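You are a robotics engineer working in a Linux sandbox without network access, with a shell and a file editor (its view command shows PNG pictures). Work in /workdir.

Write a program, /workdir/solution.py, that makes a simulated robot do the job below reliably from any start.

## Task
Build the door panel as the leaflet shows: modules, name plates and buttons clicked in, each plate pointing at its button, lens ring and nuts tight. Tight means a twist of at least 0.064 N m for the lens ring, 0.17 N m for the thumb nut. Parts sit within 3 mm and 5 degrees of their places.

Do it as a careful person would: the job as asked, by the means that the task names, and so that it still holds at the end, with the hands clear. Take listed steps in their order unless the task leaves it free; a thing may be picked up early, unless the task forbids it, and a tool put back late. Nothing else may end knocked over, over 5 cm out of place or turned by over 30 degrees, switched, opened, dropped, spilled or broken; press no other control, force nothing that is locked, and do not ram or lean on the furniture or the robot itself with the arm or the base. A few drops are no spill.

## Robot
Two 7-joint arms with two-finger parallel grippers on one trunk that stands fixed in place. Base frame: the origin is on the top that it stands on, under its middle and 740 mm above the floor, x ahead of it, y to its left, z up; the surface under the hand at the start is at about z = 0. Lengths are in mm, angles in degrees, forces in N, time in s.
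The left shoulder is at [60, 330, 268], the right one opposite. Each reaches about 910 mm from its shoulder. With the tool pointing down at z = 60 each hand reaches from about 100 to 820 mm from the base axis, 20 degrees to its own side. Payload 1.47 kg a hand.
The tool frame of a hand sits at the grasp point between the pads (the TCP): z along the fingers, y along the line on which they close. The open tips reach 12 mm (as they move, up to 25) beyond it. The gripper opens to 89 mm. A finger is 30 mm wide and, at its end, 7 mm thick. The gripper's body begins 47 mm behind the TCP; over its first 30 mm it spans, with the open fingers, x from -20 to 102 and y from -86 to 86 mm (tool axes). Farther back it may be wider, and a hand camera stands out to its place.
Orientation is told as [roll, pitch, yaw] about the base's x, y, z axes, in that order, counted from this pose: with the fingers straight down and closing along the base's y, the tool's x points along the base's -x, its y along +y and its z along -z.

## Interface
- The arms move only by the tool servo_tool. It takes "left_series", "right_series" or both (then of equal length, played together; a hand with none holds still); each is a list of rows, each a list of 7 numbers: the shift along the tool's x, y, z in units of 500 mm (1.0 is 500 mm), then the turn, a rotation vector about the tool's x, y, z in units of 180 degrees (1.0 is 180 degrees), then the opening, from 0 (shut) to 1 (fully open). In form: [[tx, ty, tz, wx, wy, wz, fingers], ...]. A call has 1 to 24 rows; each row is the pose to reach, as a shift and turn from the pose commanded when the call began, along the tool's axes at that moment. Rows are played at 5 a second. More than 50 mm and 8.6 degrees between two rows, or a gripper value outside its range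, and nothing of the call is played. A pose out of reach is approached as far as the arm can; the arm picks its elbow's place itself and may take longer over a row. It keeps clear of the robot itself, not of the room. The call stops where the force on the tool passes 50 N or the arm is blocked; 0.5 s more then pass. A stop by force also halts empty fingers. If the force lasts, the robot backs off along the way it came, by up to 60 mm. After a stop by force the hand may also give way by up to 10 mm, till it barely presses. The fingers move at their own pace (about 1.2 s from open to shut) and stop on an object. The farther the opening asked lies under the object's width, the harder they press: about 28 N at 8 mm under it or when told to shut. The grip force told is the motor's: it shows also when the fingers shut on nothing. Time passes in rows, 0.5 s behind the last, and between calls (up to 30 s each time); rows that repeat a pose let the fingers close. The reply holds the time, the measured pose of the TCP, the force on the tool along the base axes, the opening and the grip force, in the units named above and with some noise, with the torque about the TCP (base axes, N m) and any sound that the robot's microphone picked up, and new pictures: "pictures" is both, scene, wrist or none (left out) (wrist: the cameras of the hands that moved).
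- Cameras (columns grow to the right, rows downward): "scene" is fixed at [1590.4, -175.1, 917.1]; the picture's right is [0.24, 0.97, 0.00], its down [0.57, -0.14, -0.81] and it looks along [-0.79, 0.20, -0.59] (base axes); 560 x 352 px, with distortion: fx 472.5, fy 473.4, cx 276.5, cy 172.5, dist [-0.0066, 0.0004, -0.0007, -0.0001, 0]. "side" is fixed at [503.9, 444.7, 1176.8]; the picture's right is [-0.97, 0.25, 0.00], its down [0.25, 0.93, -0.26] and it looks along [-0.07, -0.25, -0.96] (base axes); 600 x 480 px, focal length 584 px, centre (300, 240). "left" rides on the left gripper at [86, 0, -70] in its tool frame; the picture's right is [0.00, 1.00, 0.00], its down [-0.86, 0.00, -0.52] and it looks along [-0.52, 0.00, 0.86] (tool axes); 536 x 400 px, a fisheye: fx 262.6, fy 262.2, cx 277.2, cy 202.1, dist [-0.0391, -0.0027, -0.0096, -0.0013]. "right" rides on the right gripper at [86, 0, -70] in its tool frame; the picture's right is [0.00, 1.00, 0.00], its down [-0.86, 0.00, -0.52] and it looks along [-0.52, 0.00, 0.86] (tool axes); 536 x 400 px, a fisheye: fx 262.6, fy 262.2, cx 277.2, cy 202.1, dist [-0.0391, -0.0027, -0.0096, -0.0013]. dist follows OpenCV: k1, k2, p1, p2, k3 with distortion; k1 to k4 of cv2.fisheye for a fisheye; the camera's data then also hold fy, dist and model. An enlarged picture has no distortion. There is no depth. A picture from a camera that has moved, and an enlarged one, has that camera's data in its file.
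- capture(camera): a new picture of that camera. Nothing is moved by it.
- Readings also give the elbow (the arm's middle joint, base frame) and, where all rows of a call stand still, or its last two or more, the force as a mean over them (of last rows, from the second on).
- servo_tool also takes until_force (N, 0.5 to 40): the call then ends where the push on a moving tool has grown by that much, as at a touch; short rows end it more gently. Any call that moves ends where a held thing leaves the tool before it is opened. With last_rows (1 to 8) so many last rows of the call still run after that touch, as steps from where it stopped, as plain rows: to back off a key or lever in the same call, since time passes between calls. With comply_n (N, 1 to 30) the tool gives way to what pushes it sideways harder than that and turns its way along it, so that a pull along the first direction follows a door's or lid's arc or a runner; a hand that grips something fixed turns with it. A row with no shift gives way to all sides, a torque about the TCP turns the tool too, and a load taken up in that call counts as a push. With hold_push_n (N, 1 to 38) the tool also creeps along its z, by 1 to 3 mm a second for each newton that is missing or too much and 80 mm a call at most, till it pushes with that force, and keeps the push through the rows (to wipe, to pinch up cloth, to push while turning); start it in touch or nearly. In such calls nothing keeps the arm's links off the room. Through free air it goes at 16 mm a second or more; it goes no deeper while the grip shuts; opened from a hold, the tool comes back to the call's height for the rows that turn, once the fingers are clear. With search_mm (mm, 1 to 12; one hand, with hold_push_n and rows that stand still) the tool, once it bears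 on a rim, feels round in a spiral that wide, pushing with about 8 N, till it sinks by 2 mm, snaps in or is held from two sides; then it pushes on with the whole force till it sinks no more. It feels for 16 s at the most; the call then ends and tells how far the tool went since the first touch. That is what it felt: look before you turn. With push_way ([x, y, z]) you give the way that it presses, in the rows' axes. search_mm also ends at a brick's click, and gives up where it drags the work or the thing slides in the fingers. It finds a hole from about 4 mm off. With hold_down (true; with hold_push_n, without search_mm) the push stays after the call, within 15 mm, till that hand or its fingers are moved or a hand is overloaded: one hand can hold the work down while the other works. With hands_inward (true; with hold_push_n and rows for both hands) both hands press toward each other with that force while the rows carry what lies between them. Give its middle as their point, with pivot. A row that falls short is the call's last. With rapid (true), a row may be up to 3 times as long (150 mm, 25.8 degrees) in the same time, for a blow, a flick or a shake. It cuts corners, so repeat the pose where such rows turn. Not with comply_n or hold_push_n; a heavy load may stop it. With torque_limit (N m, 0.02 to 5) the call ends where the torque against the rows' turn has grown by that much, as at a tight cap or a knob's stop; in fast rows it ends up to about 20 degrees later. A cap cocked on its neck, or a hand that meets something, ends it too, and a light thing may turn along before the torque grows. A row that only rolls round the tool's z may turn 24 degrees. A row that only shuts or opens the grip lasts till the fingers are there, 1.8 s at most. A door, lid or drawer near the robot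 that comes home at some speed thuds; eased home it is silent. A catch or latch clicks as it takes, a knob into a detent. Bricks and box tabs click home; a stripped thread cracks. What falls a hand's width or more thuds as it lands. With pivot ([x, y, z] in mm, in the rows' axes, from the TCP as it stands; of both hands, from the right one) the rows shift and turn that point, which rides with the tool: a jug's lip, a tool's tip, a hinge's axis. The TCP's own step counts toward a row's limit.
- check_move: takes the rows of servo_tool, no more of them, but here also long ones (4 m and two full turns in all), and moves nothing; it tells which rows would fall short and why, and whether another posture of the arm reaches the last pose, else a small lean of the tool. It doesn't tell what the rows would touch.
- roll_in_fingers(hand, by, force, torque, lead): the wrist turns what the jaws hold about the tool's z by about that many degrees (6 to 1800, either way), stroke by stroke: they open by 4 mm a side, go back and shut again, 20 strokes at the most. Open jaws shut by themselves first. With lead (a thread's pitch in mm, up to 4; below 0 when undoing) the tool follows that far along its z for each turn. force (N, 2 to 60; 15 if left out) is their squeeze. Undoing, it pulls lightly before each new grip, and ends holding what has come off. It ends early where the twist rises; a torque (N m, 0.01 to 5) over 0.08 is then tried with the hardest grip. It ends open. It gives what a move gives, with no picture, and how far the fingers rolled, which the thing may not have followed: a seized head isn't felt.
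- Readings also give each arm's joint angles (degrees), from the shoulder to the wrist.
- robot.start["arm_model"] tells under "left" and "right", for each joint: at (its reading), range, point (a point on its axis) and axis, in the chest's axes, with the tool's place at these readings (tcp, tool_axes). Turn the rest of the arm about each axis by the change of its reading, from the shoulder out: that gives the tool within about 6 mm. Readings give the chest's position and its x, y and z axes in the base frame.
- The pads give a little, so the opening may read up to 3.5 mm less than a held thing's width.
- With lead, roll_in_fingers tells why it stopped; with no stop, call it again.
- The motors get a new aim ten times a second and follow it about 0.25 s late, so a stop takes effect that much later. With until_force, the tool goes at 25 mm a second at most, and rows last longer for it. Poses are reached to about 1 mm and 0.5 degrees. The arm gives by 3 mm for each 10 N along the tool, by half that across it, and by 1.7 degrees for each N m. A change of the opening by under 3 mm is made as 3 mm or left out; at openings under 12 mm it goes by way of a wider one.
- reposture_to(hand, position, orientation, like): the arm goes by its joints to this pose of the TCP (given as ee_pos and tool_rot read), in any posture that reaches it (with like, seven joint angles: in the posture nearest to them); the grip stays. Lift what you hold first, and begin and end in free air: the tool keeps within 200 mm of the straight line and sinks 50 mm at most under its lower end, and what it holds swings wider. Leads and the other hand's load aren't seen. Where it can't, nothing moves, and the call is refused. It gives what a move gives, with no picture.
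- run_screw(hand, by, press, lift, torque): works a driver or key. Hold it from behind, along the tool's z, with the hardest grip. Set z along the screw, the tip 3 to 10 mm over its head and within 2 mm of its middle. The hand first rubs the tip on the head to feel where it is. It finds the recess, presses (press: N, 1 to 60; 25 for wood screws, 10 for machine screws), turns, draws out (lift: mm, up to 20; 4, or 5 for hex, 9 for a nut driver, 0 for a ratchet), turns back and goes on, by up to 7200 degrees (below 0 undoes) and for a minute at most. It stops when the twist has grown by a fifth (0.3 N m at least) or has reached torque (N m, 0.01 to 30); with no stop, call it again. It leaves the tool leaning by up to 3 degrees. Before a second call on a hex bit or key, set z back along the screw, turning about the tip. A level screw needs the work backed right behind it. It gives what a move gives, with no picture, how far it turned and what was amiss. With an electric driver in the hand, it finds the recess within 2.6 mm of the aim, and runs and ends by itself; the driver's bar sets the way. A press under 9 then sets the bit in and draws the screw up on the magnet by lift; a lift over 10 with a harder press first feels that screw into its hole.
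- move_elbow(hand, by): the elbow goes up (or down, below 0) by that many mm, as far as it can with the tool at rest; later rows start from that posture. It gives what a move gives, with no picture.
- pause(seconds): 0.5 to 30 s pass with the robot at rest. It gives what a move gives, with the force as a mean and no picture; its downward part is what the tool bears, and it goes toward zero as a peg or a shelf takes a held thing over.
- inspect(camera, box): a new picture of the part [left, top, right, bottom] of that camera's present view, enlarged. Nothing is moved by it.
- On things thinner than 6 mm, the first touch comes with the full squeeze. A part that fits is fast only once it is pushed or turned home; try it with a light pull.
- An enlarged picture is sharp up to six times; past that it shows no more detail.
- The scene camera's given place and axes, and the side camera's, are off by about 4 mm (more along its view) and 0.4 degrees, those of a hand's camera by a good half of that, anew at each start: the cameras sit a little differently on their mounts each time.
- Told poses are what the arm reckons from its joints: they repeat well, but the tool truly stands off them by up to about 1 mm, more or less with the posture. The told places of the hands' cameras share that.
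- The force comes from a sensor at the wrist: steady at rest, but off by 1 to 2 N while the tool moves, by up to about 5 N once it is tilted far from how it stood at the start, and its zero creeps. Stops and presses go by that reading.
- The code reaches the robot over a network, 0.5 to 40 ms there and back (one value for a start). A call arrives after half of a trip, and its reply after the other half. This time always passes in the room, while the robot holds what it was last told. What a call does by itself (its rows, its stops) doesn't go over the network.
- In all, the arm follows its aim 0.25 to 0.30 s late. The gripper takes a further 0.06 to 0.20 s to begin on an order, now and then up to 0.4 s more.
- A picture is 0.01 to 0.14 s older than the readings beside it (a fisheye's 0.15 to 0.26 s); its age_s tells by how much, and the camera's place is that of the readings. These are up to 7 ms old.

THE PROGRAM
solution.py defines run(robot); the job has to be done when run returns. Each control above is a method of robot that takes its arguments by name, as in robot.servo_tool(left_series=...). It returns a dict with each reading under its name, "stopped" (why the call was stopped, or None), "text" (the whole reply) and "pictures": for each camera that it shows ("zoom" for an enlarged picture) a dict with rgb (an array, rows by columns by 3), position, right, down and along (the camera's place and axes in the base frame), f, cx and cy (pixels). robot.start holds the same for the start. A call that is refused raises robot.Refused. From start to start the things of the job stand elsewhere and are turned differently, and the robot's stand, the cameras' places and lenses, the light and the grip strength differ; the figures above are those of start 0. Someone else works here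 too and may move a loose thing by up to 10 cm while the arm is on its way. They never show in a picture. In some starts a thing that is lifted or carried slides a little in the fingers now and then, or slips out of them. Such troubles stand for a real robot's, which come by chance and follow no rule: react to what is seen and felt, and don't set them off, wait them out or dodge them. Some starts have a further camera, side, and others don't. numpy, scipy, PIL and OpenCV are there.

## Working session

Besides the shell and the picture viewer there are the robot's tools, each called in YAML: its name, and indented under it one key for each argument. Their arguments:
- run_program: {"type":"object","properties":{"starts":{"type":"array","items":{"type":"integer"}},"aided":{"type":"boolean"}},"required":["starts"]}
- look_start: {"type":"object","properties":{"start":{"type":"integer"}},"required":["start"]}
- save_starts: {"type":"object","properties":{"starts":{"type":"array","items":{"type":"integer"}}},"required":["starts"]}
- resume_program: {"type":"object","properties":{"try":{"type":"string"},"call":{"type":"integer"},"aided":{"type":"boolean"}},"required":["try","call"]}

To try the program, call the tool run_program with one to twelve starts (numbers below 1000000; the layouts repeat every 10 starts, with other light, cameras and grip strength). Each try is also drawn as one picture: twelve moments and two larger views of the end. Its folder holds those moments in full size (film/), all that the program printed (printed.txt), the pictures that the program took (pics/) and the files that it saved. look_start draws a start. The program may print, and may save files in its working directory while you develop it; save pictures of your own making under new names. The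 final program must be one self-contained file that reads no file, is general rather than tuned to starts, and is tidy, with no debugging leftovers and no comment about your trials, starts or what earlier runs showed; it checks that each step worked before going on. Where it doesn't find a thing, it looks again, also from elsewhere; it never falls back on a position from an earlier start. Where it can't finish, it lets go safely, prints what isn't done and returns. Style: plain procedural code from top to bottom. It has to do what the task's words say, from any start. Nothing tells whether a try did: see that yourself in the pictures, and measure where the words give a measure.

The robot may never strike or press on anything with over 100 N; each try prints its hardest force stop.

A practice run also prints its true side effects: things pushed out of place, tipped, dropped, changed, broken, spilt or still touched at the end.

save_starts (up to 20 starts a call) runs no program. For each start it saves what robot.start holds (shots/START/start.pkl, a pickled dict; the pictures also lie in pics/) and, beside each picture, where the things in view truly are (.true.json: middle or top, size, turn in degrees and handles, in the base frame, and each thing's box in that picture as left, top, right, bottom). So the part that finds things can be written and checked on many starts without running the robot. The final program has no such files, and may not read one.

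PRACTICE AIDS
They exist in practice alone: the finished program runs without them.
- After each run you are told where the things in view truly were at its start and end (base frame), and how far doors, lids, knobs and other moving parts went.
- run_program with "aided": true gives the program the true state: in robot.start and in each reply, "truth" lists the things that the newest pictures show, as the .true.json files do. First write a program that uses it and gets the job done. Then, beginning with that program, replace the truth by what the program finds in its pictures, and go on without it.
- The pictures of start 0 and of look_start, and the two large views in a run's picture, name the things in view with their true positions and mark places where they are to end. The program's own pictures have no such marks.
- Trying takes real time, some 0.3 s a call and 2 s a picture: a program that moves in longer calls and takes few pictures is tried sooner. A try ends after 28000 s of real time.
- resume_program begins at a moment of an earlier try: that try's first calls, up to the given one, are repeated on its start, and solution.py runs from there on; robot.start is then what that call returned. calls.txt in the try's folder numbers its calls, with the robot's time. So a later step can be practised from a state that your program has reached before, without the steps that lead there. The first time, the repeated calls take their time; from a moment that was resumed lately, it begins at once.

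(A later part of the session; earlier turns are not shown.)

View /workdir/v/a.png

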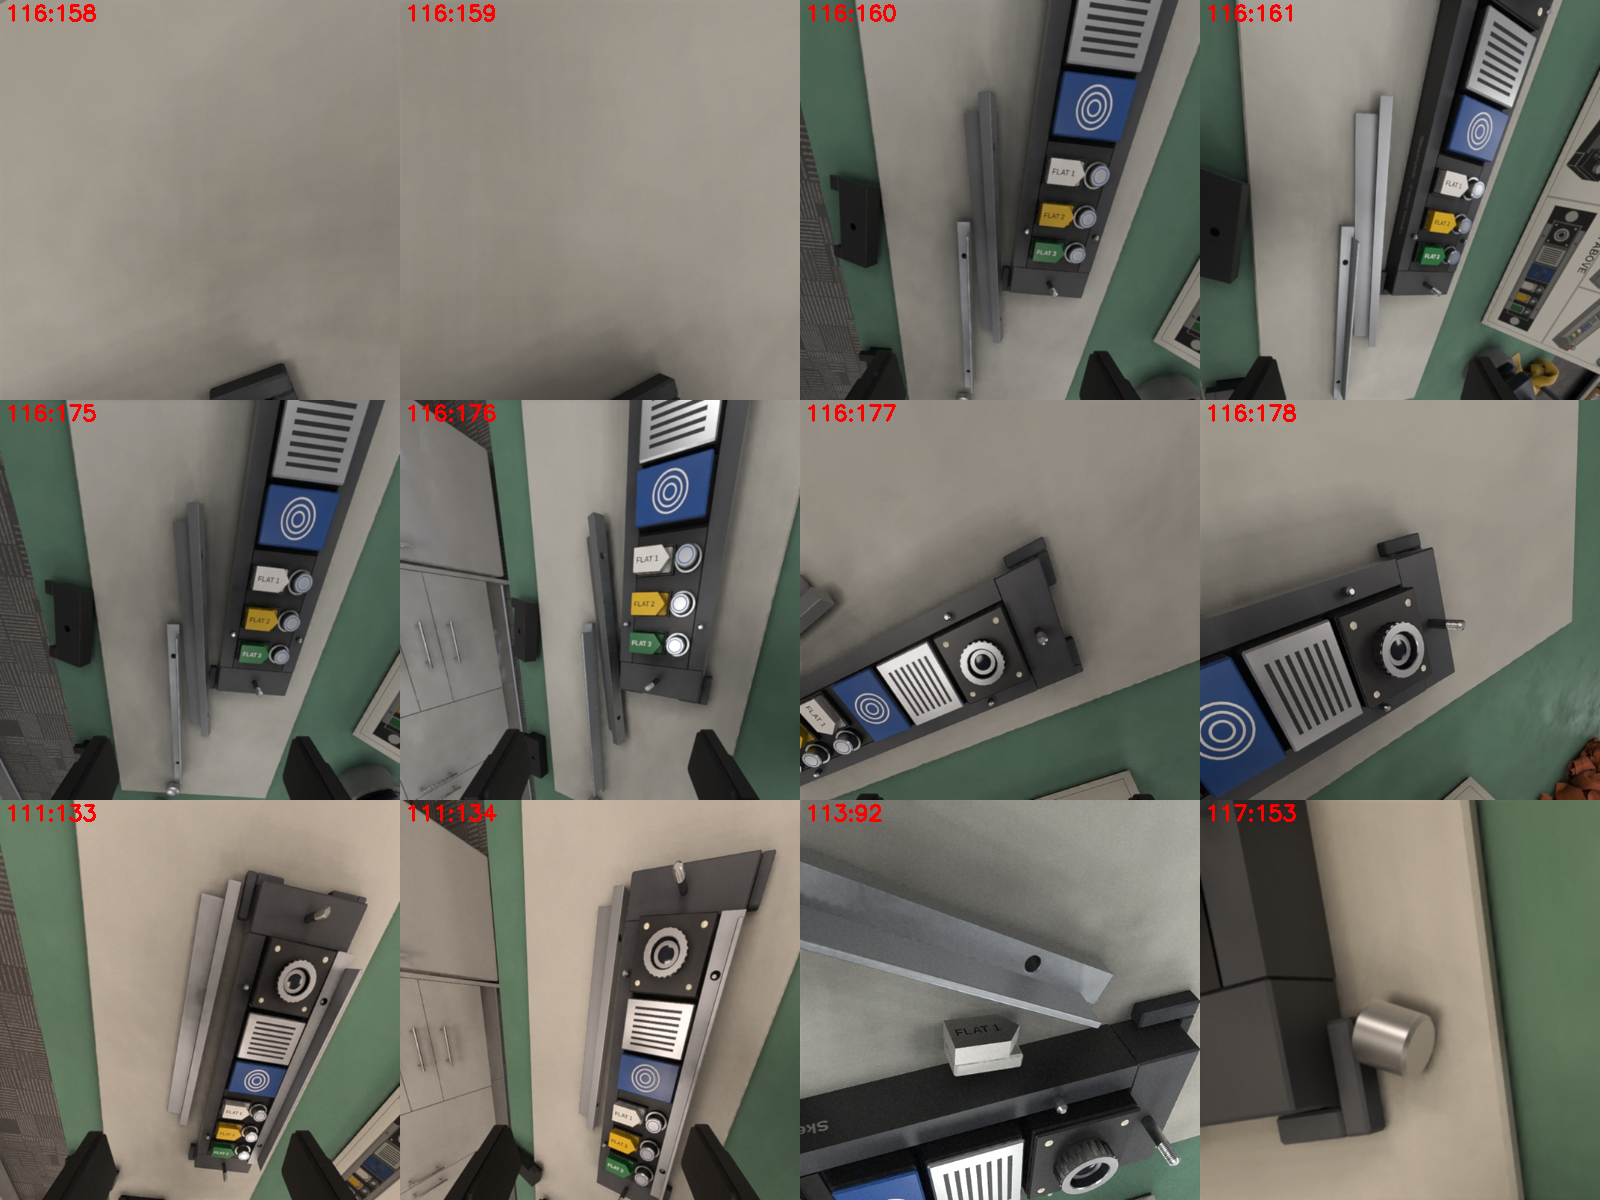

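```bash
cd /workdir; ls; wc -l src/*.py
```

```text
aside5.pkl
aside8.pkl
ba0.py
build.sh
cal7.npy
cand30.pkl
cand31.pkl
cand32.pkl
cand33.pkl
cand34.pkl
cand35.pkl
cand36.pkl
cand37.pkl
cand38.pkl
cand39.pkl
dev.py
ds.py
e1.py
e2.py
e3.py
e4.py
e5.py
e6.py
ed.py
goals5.pkl
goals8.pkl
kin.py
layouts.json
lg.py
lg2.sh
mk.sh
mk2.sh
mock.py
mont.py
mounts.pkl
mounts2.pkl
o1.txt
o2.py
o2.txt
old
ortho.py
pics
plates.pkl
res.py
runs
scene0.pkl
shot.py
shots
solution.py
src
start0
t1.py
t10.py
t11.py
t12.py
t13.py
t14.py
t15.py
t16.py
t17.py
t18.py
t19.py
t2.py
t20.py
t21.py
t22.py
t23.py
t24.py
t25.py
t26.py
t3.py
t30.py
t31.py
t32.py
t33.py
t34.py
t35.py
t36.py
t37.py
t38.py
t39.py
t4.py
t40.py
t41.py
t42.py
t43.py
t44.py
t45.py
t46.py
t47.py
t48.py
t49.py
t5.py
t50.py
t51.py
t52.py
t53.py
t54.py
t55.py
t56.py
t57.py
t58.py
t59.py
t6.py
t60.py
t61.py
t7.py
t8.py
t9.py
tri.py
truth.py
tune.py
v
x
xlib.py
    97 src/a_base.py
   181 src/b_models.py
   160 src/c_fit.py
    84 src/d_arm.py
    87 src/e_room.py
   244 src/f_move.py
   123 src/g_find.py
    61 src/g_look.py
   304 src/h_scene.py
   174 src/i_plan.py
   185 src/j_hand.py
   140 src/jj_leaflet.py
   263 src/k_build.py
  2103 total
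```

```bash
cd /workdir; cat src/a_base.py src/b_models.py
```

```text
"""Builds the door panel: modules, lens ring, name plates, buttons, rails, end blocks, thumb nuts.

The hand cameras find every part by fitting its edges in several pictures. Each part is then
taken by the hand that reaches it, measured again between the fingers, set in, pressed or screwed
home, and checked. Lengths are in mm, angles in degrees, poses are 4 x 4 matrices.
"""
import re
from contextlib import suppress
from functools import lru_cache
from itertools import combinations, product

import cv2
import numpy as np
from scipy import ndimage
from scipy.spatial.transform import Rotation


class Trouble(Exception):
    """A step did not go as planned."""


# ---------------------------------------------------------------- geometry
# Most of these take a stack of poses or points as well as a single one.

def vec(*values):
    return np.array(values, float)


def length(v):
    return np.linalg.norm(v, axis=-1)


def unit(v):
    return v / np.maximum(length(v), 1e-9)[..., None]


def wrap(angle):
    return (angle + 180) % 360 - 180


def heading(v):
    return np.degrees(np.arctan2(v[..., 1], v[..., 0]))


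def angle_between(a, b):
    return np.degrees(np.arccos(np.clip(np.sum(unit(a) * unit(b), -1), -1, 1)))


def pose(shift=(0, 0, 0), turn=(0, 0, 0)):
    """The pose with this origin and this rotation vector."""
    shift, turn = np.broadcast_arrays(np.asarray(shift, float), np.asarray(turn, float))
    T = np.zeros((*shift.shape[:-1], 4, 4))
    T[..., :3, :3] = Rotation.from_rotvec(np.radians(turn).reshape(-1, 3)).as_matrix().reshape(*shift.shape, 3)
    T[..., :3, 3], T[..., 3, 3] = shift, 1
    return T


def pose_of_axes(x, y, z, origin):
    T = np.eye(4)
    T[:3] = np.array([x, y, z, origin], float).T
    T[:3, :3] = Rotation.from_matrix(T[:3, :3]).as_matrix()
    return T


def spin(angle):
    return pose(turn=np.multiply.outer(angle, UP))


def lifted(T, height):
    return pose(np.multiply.outer(height, UP)) @ T


def inverse(T):
    return np.linalg.inv(T)


def apply(T, points):
    points = np.asarray(points, float)
    origin = T[..., :3, 3] if points.ndim == 1 else T[..., None, :3, 3]
    return points @ np.swapaxes(T[..., :3, :3], -1, -2) + origin


def turn_of(T):
    return np.degrees(Rotation.from_matrix(T[..., :3, :3].reshape(-1, 3, 3)).as_rotvec()).reshape(*T.shape[:-2], 3)


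def turn_onto(a, b):
    """The shortest rotation vector that brings direction a onto b."""
    return unit(np.cross(a, b + vec(0, 1e-7, 0))) * angle_between(a, b)[..., None]


def turned_about(T, point, turn):
    return pose(point, turn) @ pose(-np.asarray(point)) @ T


UP = vec(0, 0, 1)
DOWN = pose(turn=(0, 180, 0))


# ---------------------------------------------------------------- shapes
# A body is a list of edge samples and a list of convex solids. An edge sample is a row: point,
# tangent, the normals of the two faces that meet there, polarity (1: brighter on the left,
# -1: darker, 0: unknown), whether it shows only as a contour, and weight.

def edge(a, b, normal, other, polarity=0, contour=0, weight=1.0, step=2.5):
    a, b = np.asarray(a, float), np.asarray(b, float)
    count = max(1, round(length(b - a) / step))
    return [[*(a + (b - a) * (k + 0.5) / count), *unit(b - a), *normal, *other, polarity, contour, weight]
            for k in range(count)]


def circle(x, y, z, radius, polarity=0, wall=False, facing=1, weight=1.0):
    """A level circle: the rim of a cylinder's wall, or else a mark or a hole."""
    outs = spin(np.linspace(0, 360, max(12, round(2.8 * radius)), endpoint=False))[:, :3, 0]
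    return [[*(vec(x, y, z) + radius * out), *np.cross(UP, out), *(facing * UP), *(out if wall else facing * UP),
             polarity, 0, weight] for out in outs]


def rectangle(x0, x1, y0, y1):
    return [(x0, y0), (x1, y0), (x1, y1), (x0, y1)]


def outline(corners, z, polarity=0, weight=1.0, step=2.5):
    return [row for a, b in zip(corners, corners[1:] + corners[:1])
            for row in edge((*a, z), (*b, z), UP, UP, polarity, 0, weight, step)]


def solid(corners, z0, z1):
    """A convex prism as its planes (normal, offset) and its corner points."""
    a = np.array([(*c, 0) for c in corners], float)
    normals = unit(np.cross(np.roll(a, -1, 0) - a, UP))
    planes = np.r_[np.c_[normals, np.sum(normals * a, 1)], [[0, 0, 1, z1], [0, 0, -1, -z0]]]
    return dict(planes=planes, corners=np.r_[a + z0 * UP, a + z1 * UP])


def prism(corners, z0, z1, bevel=0.0, step=2.5):
    body = solid(corners, z0, z1)
    rows, count, inset = [], len(corners), bevel / 2
    for k in range(count):
        a, b = vec(*corners[k], 0), vec(*corners[(k + 1) % count], 0)
        normal, before = body["planes"][k, :3], body["planes"][(k - 1) % count, :3]
        for z, face in ((z1 - inset, UP), (z0 + inset, -UP)):
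            shift = z * UP - inset * normal
            rows += edge(a + shift, b + shift, face, normal, step=step)
        a = a - inset * (normal + before)
        rows += edge(a + z0 * UP, a + z1 * UP, normal, before, step=step)
    return rows, [body]


def box(x0, x1, y0, y1, z0, z1, bevel=0.0, step=2.5):
    return prism(rectangle(x0, x1, y0, y1), z0, z1, bevel, step)


def post(x, y, radius, z0, z1):
    return solid([(x, y) + radius * out for out in spin(np.arange(0, 360, 30))[:, :2, 0]], z0, z1)


def cylinder(x, y, radius, z0, z1, step=2.5):
    rows = circle(x, y, z1, radius, wall=True) + circle(x, y, z0, radius, wall=True, facing=-1)
    outs = spin(np.arange(0, 361, 10))[:, :3, 0]
    for a, b in zip(outs, outs[1:]):
        foot = vec(x, y, 0) + radius * unit(a + b)
        rows += edge(foot + z0 * UP, foot + z1 * UP, a, b, contour=1, step=step)
    return rows, [post(x, y, radius, z0, z1)]


def moved(body, T):
    rows, R = np.array(body[0]), T[:3, :3]
    rows[:, :12] = np.c_[apply(T, rows[:, :3]), (rows[:, 3:12].reshape(-1, 3) @ R.T).reshape(-1, 9)]
    return list(rows), [dict(corners=apply(T, s["corners"]), planes=np.c_[
        s["planes"][:, :3] @ R.T, s["planes"][:, 3] + s["planes"][:, :3] @ R.T @ T[:3, 3]]) for s in body[1]]


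def shape(bodies, marks=(), extra=()):
    """Bodies joined, with marks that only show and extra solids that only take room."""
    solids = [s for _, group in bodies for s in group] + list(extra)
    rims = np.array([row for rows, _ in bodies for row in rows])
    corners = np.concatenate([s["corners"] for s in solids])
    low, high, cores = corners.min(0), corners.max(0), [s["corners"].mean(0) for s in solids]
    return dict(edges=np.array([*rims, *marks]), solids=solids, corners=corners, middle=(low + high) / 2,
                size=high - low, points=np.r_[corners, cores, rims[rims[:, 13] == 0, :3][::2]])


def distance(solids, points):
    """How far each point is from the solids, negative inside: exact for boxes, else rather less."""
    result = np.inf
    for s in solids:
        over = points @ s["planes"][:, :3].T - s["planes"][:, 3]
        far = over.max(-1)
        result = np.minimum(result, np.where(far > 0, length(np.maximum(over, 0)), far) if over.shape[-1] == 6 else far)
    return result


def tip_reach(gap):
    """How far the finger tips reach beyond the TCP."""
    return np.interp(gap, (0, 15, 30, 50, 70, 89), (24.7, 25.6, 25.3, 23.3, 18.9, 12.6))


@lru_cache(maxsize=None)
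def hand_shape(narrow, wide):
    """The room that a hand takes while its fingers go between two openings."""
    tip, bodies = tip_reach(narrow), []
    for side, (half, near, far, front, back) in product((-1, 1), FINGER):
        ys = sorted((side * (narrow / 2 + near), side * (wide / 2 + far)))
        bodies.append(box(-half, half, *ys, tip - back, tip - front, step=2.5 if front < 20 else 8))
    return shape(bodies + [box(*limits, step=10) for limits in HAND_BODY] + [prism(HAND_SECTION, -165, -80, step=10)])


def module_shape(half, bodies, marks):
    return shape([box(-half, half, -27, 27, 0, 29.4)] + bodies, marks)


FINGER = ((15.8, 0, 7, 0, 40), (8.5, 7, 14.5, 7, 40), (15, 3, 19, 40, 75), (10, 19, 48, 52, 100))
HAND_BODY = ((-25, 30, -54, 54, -80, -47), (-56, -39, -17, 17, -123, -82), (39, 110, -16, 16, -125, -66))
HAND_SECTION = [(39, -32), (39, 32), (18, 54), (-18, 54), (-39, 32), (-39, -32), (-18, -54), (18, -54)]

MAT_TOP, PANEL_TOP = 8.0, 30.0
BAYS = {"camera": -101.0, "speaker": -49.0, "reader": -5.0}
ROWS = {"white": 38.0, "yellow": 72.0, "green": 106.0}
PLATE_Y, BUTTON_Y, RAIL_Y, PIN_X, PIN_Y, STUD_X = -10.9, 17.1, 35.0, 90.0, 34.5, 144.0
PINS = list(product((-PIN_X, PIN_X), (-PIN_Y, PIN_Y)))
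FRAMES = [rectangle(x - 9.5, x + 9.5, PLATE_Y - 15.7, PLATE_Y + 15.7) for x in ROWS.values()]

SHAPES = {
    "camera": module_shape(25.9, [cylinder(0, 0, 9.5, 29.4, 35)], circle(0, 0, 36, 5.8, -1, weight=2) + [
        row for x, y in product((-19, 19), (-20, 20)) for row in circle(x, y, 30, 1.9, 1)]),
    "speaker": module_shape(22, [], [
        row for x in range(-15, 16, 5) for row in outline(rectangle(x - 1.1, x + 1.1, -19, 19), 30.3, -1, step=5)]),
    "reader": module_shape(18, [], [
        row for r in (3.9, 7.9, 11.9) for row in circle(0, 0, 30, r, -1) + circle(0, 0, 30, r + 1.2, 1)]),
    "ring": shape([cylinder(0, 0, 14.5, 0, 11)],
                  circle(0, 0, 11, 10.5, weight=1.5) + circle(0, 0, 0, 10.5, facing=-1, weight=1.5)),
    "plate": shape([box(-9, 9, -15, 15, 0, 5.9, 0.2), prism([(-9, -15), (9, -15), (9, 8), (0, 15), (-9, 8)], 5.9, 15)]),
    "button": shape([cylinder(0, 0, 7.95, 0.5, 15)],
                    circle(0, 0, 16.1, 4.95) + circle(0, 0, 16.1, 5.9) + circle(0, 0, 16.1, 6.9, weight=0.5)),
    "rail": shape([box(-127, 127, -7, 7, 0, 10.2, 0.6, 5), box(-117, 117, 4, 7, 10.2, 30.1, 0.7, 5)],
                  [row for x in (-PIN_X, PIN_X) for row in circle(x, -0.5, 10, 3.25, -1, weight=3)
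                   + circle(x, -0.5, 0, 3.25, 1, facing=-1, weight=3)]),
    "block": shape([box(-16, 16, -42, 42, 0, 20, 0.4), box(-25.2, -16, 29, 42, 10.3, 20, 0.3),
                    box(-25.2, -16, -42, -29, 10.3, 20, 0.3)],
                   circle(0, 0, 20, 3.7, -1, weight=2) + circle(0, 0, 0, 3.7, 1, facing=-1, weight=2)),
    "nut": shape([cylinder(0, 0, 11.5, 4.8, 14.9), cylinder(0, 0, 7.1, 0, 4.8)], circle(0, 0, 0, 3.2, 1, facing=-1),
                 [post(0, 0, 5, 14, 16)]),
    "panel": shape([box(-159.6, 159.6, -42.2, 42.2, 0, PANEL_TOP, 0.5, 4)],
                   outline(rectangle(-128.9, 128.9, -28.75, 28.75), PANEL_TOP, -1, step=4)
                   + [row for x in ROWS.values() for row in circle(x, BUTTON_Y, 36, 8.75, -1, weight=2)
                      + circle(x, BUTTON_Y, 36, 10.2, 1, weight=2)]
                   + [row for corners in FRAMES for row in outline(corners, 35.1, -1, 0.5)]
                   + [row for x, y in PINS for row in circle(x, y, 38, 1.2, 1)]
                   + [row for x in (-STUD_X, STUD_X) for row in cylinder(x, 0, 2.95, 32, 58)[0] if row[13]],
                   [solid(rectangle(26, 118, -29, 28), PANEL_TOP, 35.3)]
                   + [solid(rectangle(x - 19, x + 19, -51, 51), 0, 16) for x in (-151, 151)]
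                   + [post(x, y, 2.5, PANEL_TOP, 38) for x, y in PINS]
                   + [post(x, 0, 3, PANEL_TOP, 60) for x in (-STUD_X, STUD_X)]),
    "mat": shape([box(-400, 400, -185, 85, -MAT_TOP, 0, step=10)]),
    "leaflet": shape([box(-210, 210, 0, 302, -3, 0, step=8),
                      moved(box(-210, 210, 0, 190, -4, 0, step=8), pose((0, 0, -2), (-60, 0, 0)))],
                     outline(rectangle(8.8, 192.8, 21.8, 70.4), 0, -1, step=5)
                     + outline(rectangle(-201, 0, 8.8, 96.4), 0, weight=0.5, step=8)
                     + outline(rectangle(-101, 101, 96.4, 184.8), 0, weight=0.5, step=8)),
    "table": shape([box(-2000, 2000, -2000, 2000, -200, 0, step=4000)]),
    "trunk": shape([box(-130, 58, -27, 27, 60, 90, step=5), cylinder(0, 0, 50, 0, 60, 100),
                    moved(box(-17, 17, -18, 18, 0, 800, step=15), pose((-21, 0, 80), (0, -12, 0)))]),
    "column": shape([cylinder(0, 0, 64, 0, 15, 100), cylinder(0, 0, 50, 15, 330, 400),
                     box(-115, -45, -30, 30, 0, 110, step=20)]),
}
# A rail's long edges look much the same either way round: its ends and holes have to tell.
SHAPES["rail"]["edges"][:, 14] = np.where(np.abs(SHAPES["rail"]["edges"][:, 3]) > 0.999, 0.3, 2.5)
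SHAPES["station"] = shape([(SHAPES[kind]["edges"], SHAPES[kind]["solids"]) for kind in ("panel", "mat")])

# For each kind: the turn about its z after which it looks the same (0: round), and the directions
# in its frame that can point up when it lies on a top.
SIDES = [(1, 0, 0), (0, 1, 0)]
PERIOD = dict(camera=180, speaker=180, reader=180, ring=0, plate=360, button=0, rail=360, block=360, nut=0, panel=360)
RESTS = dict.fromkeys(BAYS, [UP, -UP] + SIDES) | dict(
    ring=[UP, SIDES[1]], button=[UP, -UP, SIDES[1]], nut=[UP, -UP, SIDES[1]], panel=[UP],
    plate=[UP, -UP, (-1, 0, 0)] + SIDES, block=[UP, -UP, (-1, 0, 0)] + SIDES, rail=[UP, (0, -1, 0), (0, 0.87, -0.49)])
LARGE, SMALL = (*BAYS, "rail", "block"), ("ring", "plate", "button", "nut")
```

```bash
cd /workdir; cat src/i_plan.py
```

```text
# ---------------------------------------------------------------- planning how to hold a part
# A pinch is a box in the part's frame, the axis across which the fingers close on it, the depth
# to which the pads should cover it, and a cost. A hold is the tool's pose in the part's frame.

PINCHES = {kind: [(limits, 1, 9, 0), (limits, 0, 9, 0)] for kind, half in (("camera", 25.9), ("speaker", 22), ("reader", 18))
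           for limits in [(-half, half, -27, 27, 0, 29.4)]} | dict(
    plate=[((-9, 9, -15, 8, 0, 15), 0, 6, 0), ((-2, 2, -15, 15, 0, 15), 1, 8, 3), ((-9, 9, -15, 8, 0, 15), 2, 8, 1)],
    block=[((-16, 16, -28, 28, 0, 20), 0, 7, 0), ((-25, 16, -42, 42, 0, 20), 1, 7, 4)],
    rail=[((-70, 70, 4, 7, 11, 30), 1, 12, 0), ((-70, 70, -7, 7, 0, 10.2), 2, 8, 0)],
    ring=[((-1, 1, -14.5, 14.5, 0, 11), 1, 8, 0)], button=[((-1, 1, -8, 8, 0.5, 15), 1, 7, 0)],
    nut=[((-1, 1, -11.5, 11.5, 4.8, 14.9), 1, 9, 0)])
STEEPEST = 62


def opening_for(width, extra):
    return int(np.clip(round(width + extra), 7 + extra, FULL_GAP))


@lru_cache(maxsize=None)
def hold_groups(kind):
    """Holds that differ only in where the pads lie: their width, the holds, and a cost for each."""
    form, groups = SHAPES[kind], []
    for (limits, axis, depth, extra), side, angle in product(PINCHES[kind], (1, -1), range(0, 360, 15)):
        if side < 0 and not PERIOD[kind]:
            continue
        low, high = np.reshape(limits, (3, 2)).T
        width, across, lines = high[axis] - low[axis], side * np.eye(3)[axis], np.linspace(low, high, 41)[1::2].T
        lines[axis] = (low + high)[axis] / 2
        face = np.stack(np.meshgrid(*(np.unique(line) for line in lines)), -1).reshape(-1, 3)
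        ahead = apply(pose(turn=angle * across), -UP if axis < 2 else vec(0, 1, 0))
        frame = pose_of_axes(np.cross(across, ahead), across, ahead, face.mean(0))
        x, _, z = apply(inverse(frame), face).T
        asides = np.linspace(-1, 1, 9) * np.clip(np.abs(x).max(), 12, 48)
        aside, tip = np.array(list(product(asides, z.min() + vec(3.5, 4.5, 5.5, 7, 8.5, 10, 12, 15, 19, 24)))).T
        covered = (np.abs(x - aside[:, None]) < 13.5) & (z < tip[:, None]) & (z > tip[:, None] - 30)
        spans = np.delete(high - low, axis)
        cover = covered.mean(1) * spans.prod() / (depth * min(spans[0], 27))
        pressed = covered @ face / np.maximum(covered.sum(1), 1)[:, None]
        cost = extra + 5 * np.maximum(1 - cover, 0) ** 1.5 + np.abs(aside) / 12 + length(pressed - form["middle"]) / 25
        holds, firm = frame @ pose(np.c_[aside, 0 * tip, tip - tip_reach(width)]), cover > 0.35
        groups.append(dict(width=round(width), holds=holds[firm], cost=cost[firm], frame=frame,
                           coaxial=((aside == 0) & (angle == 0))[firm]))
    return [group for group in groups if len(group["cost"])]


def alike(kind, T):
    """The poses in which a part looks the same as in this one."""
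    return T @ spin(np.arange(0, 360, PERIOD[kind] or 20))


def backed(T, distance):
    return T @ pose((0, 0, -distance))


def hover(T):
    """Where the tool waits before it goes in to this pose, or after it has come out."""
    return lifted(backed(T, 30), 50)


def turn_costs(hand, groups, poses):
    """For each group of holds and each pose of the part, what the tool's lean and the arm's posture cost."""
    tools = poses @ np.array([group["holds"][np.argmin(group["cost"])] for group in groups])[:, None]
    lean = angle_between(tools[..., :3, 2], -UP)
    cost, fair = np.full(lean.shape, np.inf), lean < STEEPEST
    cost[fair] = (lean[fair] / 30) ** 2 + np.maximum(*(best_posture(hand, T)[1] for T in (tools[fair], hover(tools[fair]))))
    return cost


def room_costs(thing, group, T, extra):
    """For each hold of a group, what it costs to be close to other things while the part is in this pose."""
    narrow, wide = group["width"], opening_for(group["width"], extra)
    form, room = hand_shape(narrow, wide), np.full(len(group["holds"]), 4.0)
    free = clearance(hand_shape(min(narrow + 4, wide), wide), group["holds"], [dict(thing, pose=pose())], 4) > 0.9
    for tools in (backed(T @ group["holds"], distance) for distance in (0, 15, 30)):
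        room[free] = np.minimum(room[free], clearance(form, tools[free], resting(thing), 4))
        free &= room > 0.6
    return np.where(free, 0.25 * (4 - room) ** 1.5, np.inf)


def reluctance(thing, hand, tools):
    """What it costs to use a hand that has been tried on this part, and more so if it is turned the same way."""
    return sum(0.7 + 3 * (length(turn_of(tools @ inverse(T))) < 25) for tried, T in thing["tried"] if tried == hand)


def plan_move(thing, goals, extras, worst, coaxial=False, hands=HANDS):
    """The cheapest way for one hand to take a part and bring it to one of the goals, or None.

    extras are further costs of the goals. With coaxial, the tool's z must lie on the part's axis.
    """
    groups = [group for group in hold_groups(thing["kind"]) if group["coaxial"].any() or not coaxial]
    starts, choices, best = alike(thing["kind"], thing["pose"]), [], None
    for hand in hands:
        frames = starts @ np.array([group["frame"] for group in groups])[:, None]
        taking = turn_costs(hand, groups, starts) + reluctance(thing, hand, frames)
        useful = np.flatnonzero(taking.min(1) < worst)
        if len(useful):
            setting = turn_costs(hand, [groups[k] for k in useful], goals) + extras
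            total = taking[useful, :, None] + setting[:, None] + [[[groups[k]["cost"].min()]] for k in useful]
            choices += [(total[k, i, j], hand, useful[k], i, j) for k, i, j in np.argwhere(total < worst)]
    at_start = lru_cache(maxsize=None)(lambda k, i: room_costs(thing, groups[k], starts[i], 10))
    at_goal = lru_cache(maxsize=None)(lambda k, j: room_costs(thing, groups[k], goals[j], 6))
    for least, hand, k, i, j in sorted(choices):
        if least > (best["cost"] - 0.7 if best else worst) or at_start.cache_info().misses + at_goal.cache_info().misses > 500:
            break
        cost = least - groups[k]["cost"].min() + np.where(groups[k]["coaxial"] | (not coaxial), groups[k]["cost"], np.inf)
        cost = cost + at_start(k, i)
        cost = cost + at_goal(k, j) if cost.min() < worst else cost
        if cost.min() < (best["cost"] if best else worst):
            best = dict(cost=cost.min(), thing=thing, hand=hand, width=groups[k]["width"], start=starts[i], goal=goals[j],
                        hold=groups[k]["holds"][np.argmin(cost)])
    return best


def cheapest(plans):
    return min(filter(None, plans), key=lambda plan: plan["cost"], default=None)


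def rest_of(thing):
    """How far, in degrees, the way that a part lies is from upright."""
    ups = np.array(RESTS[thing["kind"]], float)
    return angle_between(ups[np.argmax(ups @ thing["pose"][2, :3])], UP)


def spare_poses(thing, tilt):
    """Poses to put a part down in at a few free and handy spots, at most this far from upright, and their costs."""
    form, reach = thing["form"], min(length(thing["form"]["size"][:2]) / 2, 50)
    spots = np.array(list(product(range(-320, 321, 40), range(-215, 0, 25), [0])), float)
    spots = spots[np.abs(mat_rim(spots)) > reach + 4]
    spots = panel()["pose"] @ pose(spots - MAT_TOP * (mat_rim(spots) > 0)[:, None] * UP)
    costs = length(spots[:, :3, 3] - 0.6 * centre(panel()) - 0.4 * centre(thing)) / 200
    costs -= clearance(shape([cylinder(0, 0, reach, 1, 30, 15)]), spots, screens(thing), 50) / 15
    spare, poses, extras = 9 * (tilt < rest_of(thing)), [], []  # turning a part over needs room below it
    for _ in range(3):
        k = np.argmin(costs)
        for up, yaw in product(RESTS[thing["kind"]], range(0, 360, 20)):
            if angle_between(vec(*up), UP) < tilt + 1:
                poses.append(spots[k] @ lying(form, up, yaw, spare))
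                extras.append(costs[k] / 2 + angle_between(vec(*up), UP) / 15)
        costs[length(spots[:, :3, 3] - spots[k, :3, 3]) < 110] = np.inf
    poses, extras = np.array(poses), np.array(extras)
    rims = mat_rim(apply(inverse(panel()["pose"]) @ poses, form["corners"]))
    free = (clearance(form, poses, screens(thing)) > 10) & ((rims.max(1) < 0) | (rims.min(1) > 3))
    same = np.abs(inverse(thing["pose"]) @ poses - pose()).dot((60, 60, 60, 1)).max(1) < 80
    return poses[free], (extras - extras.min() + 4 * same)[free]


def plan_set_down(thing):
    """A move that leaves a part more upright, or else at a handier spot; or None."""
    for tilt in sorted({max(rest_of(thing) - 40, 0), rest_of(thing)}):
        plan = plan_move(thing, *spare_poses(thing, tilt), 18 + tilt / 15)
        if plan:
            return plan
    return None


def plan_drag(thing):
    """The hand and the tool poses between which its shut fingers, set on a part, drag it into the open; or None."""
    fingers, form, top = hand_shape(0, 0), thing["form"], vec(*centre(thing)[:2], corners_of(thing)[:, 2].max())
    way, lean, turn = np.array(list(product(range(0, 360, 30), (12, 24, 36), range(0, 360, 30))), float).T
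    starts = spin(way) @ pose(turn=np.outer(lean, (0, 1, 0))) @ spin(turn) @ DOWN
    tips = apply(starts, fingers["corners"])
    lowest = tips[..., 2:] < tips[..., 2:].min(1, keepdims=True) + 1
    starts, shifts = pose(top - np.sum(tips * lowest, 1) / lowest.sum(1)) @ starts, pose(60 * spin(way)[:, :3, 0])
    ends, dragged = shifts @ starts, shifts @ thing["pose"]
    room = np.min([clearance(fingers, T, resting(thing), 12) for T in (backed(starts, 30), starts, (starts + ends) / 2, ends)], 0)
    cost = (lean / 20 + (turn % 90 > 0) + length(dragged[:, :3, 3] - centre(panel())) / 40 - room / 3
            - clearance(form, dragged, screens(thing), 70) / 8)
    free = np.flatnonzero((room > 2) & (clearance(form, lifted(dragged, 2), resting(thing)) > 0))
    plans = [(cost[k] + best_posture(hand, np.array([starts[k], ends[k]]))[1].max(), hand, k)
             for k in sorted(free, key=cost.__getitem__)[:40] for hand in HANDS]
    least, hand, k = min(plans, default=(np.inf, None, None))
    return (hand, starts[k], ends[k]) if least < np.inf else None
```

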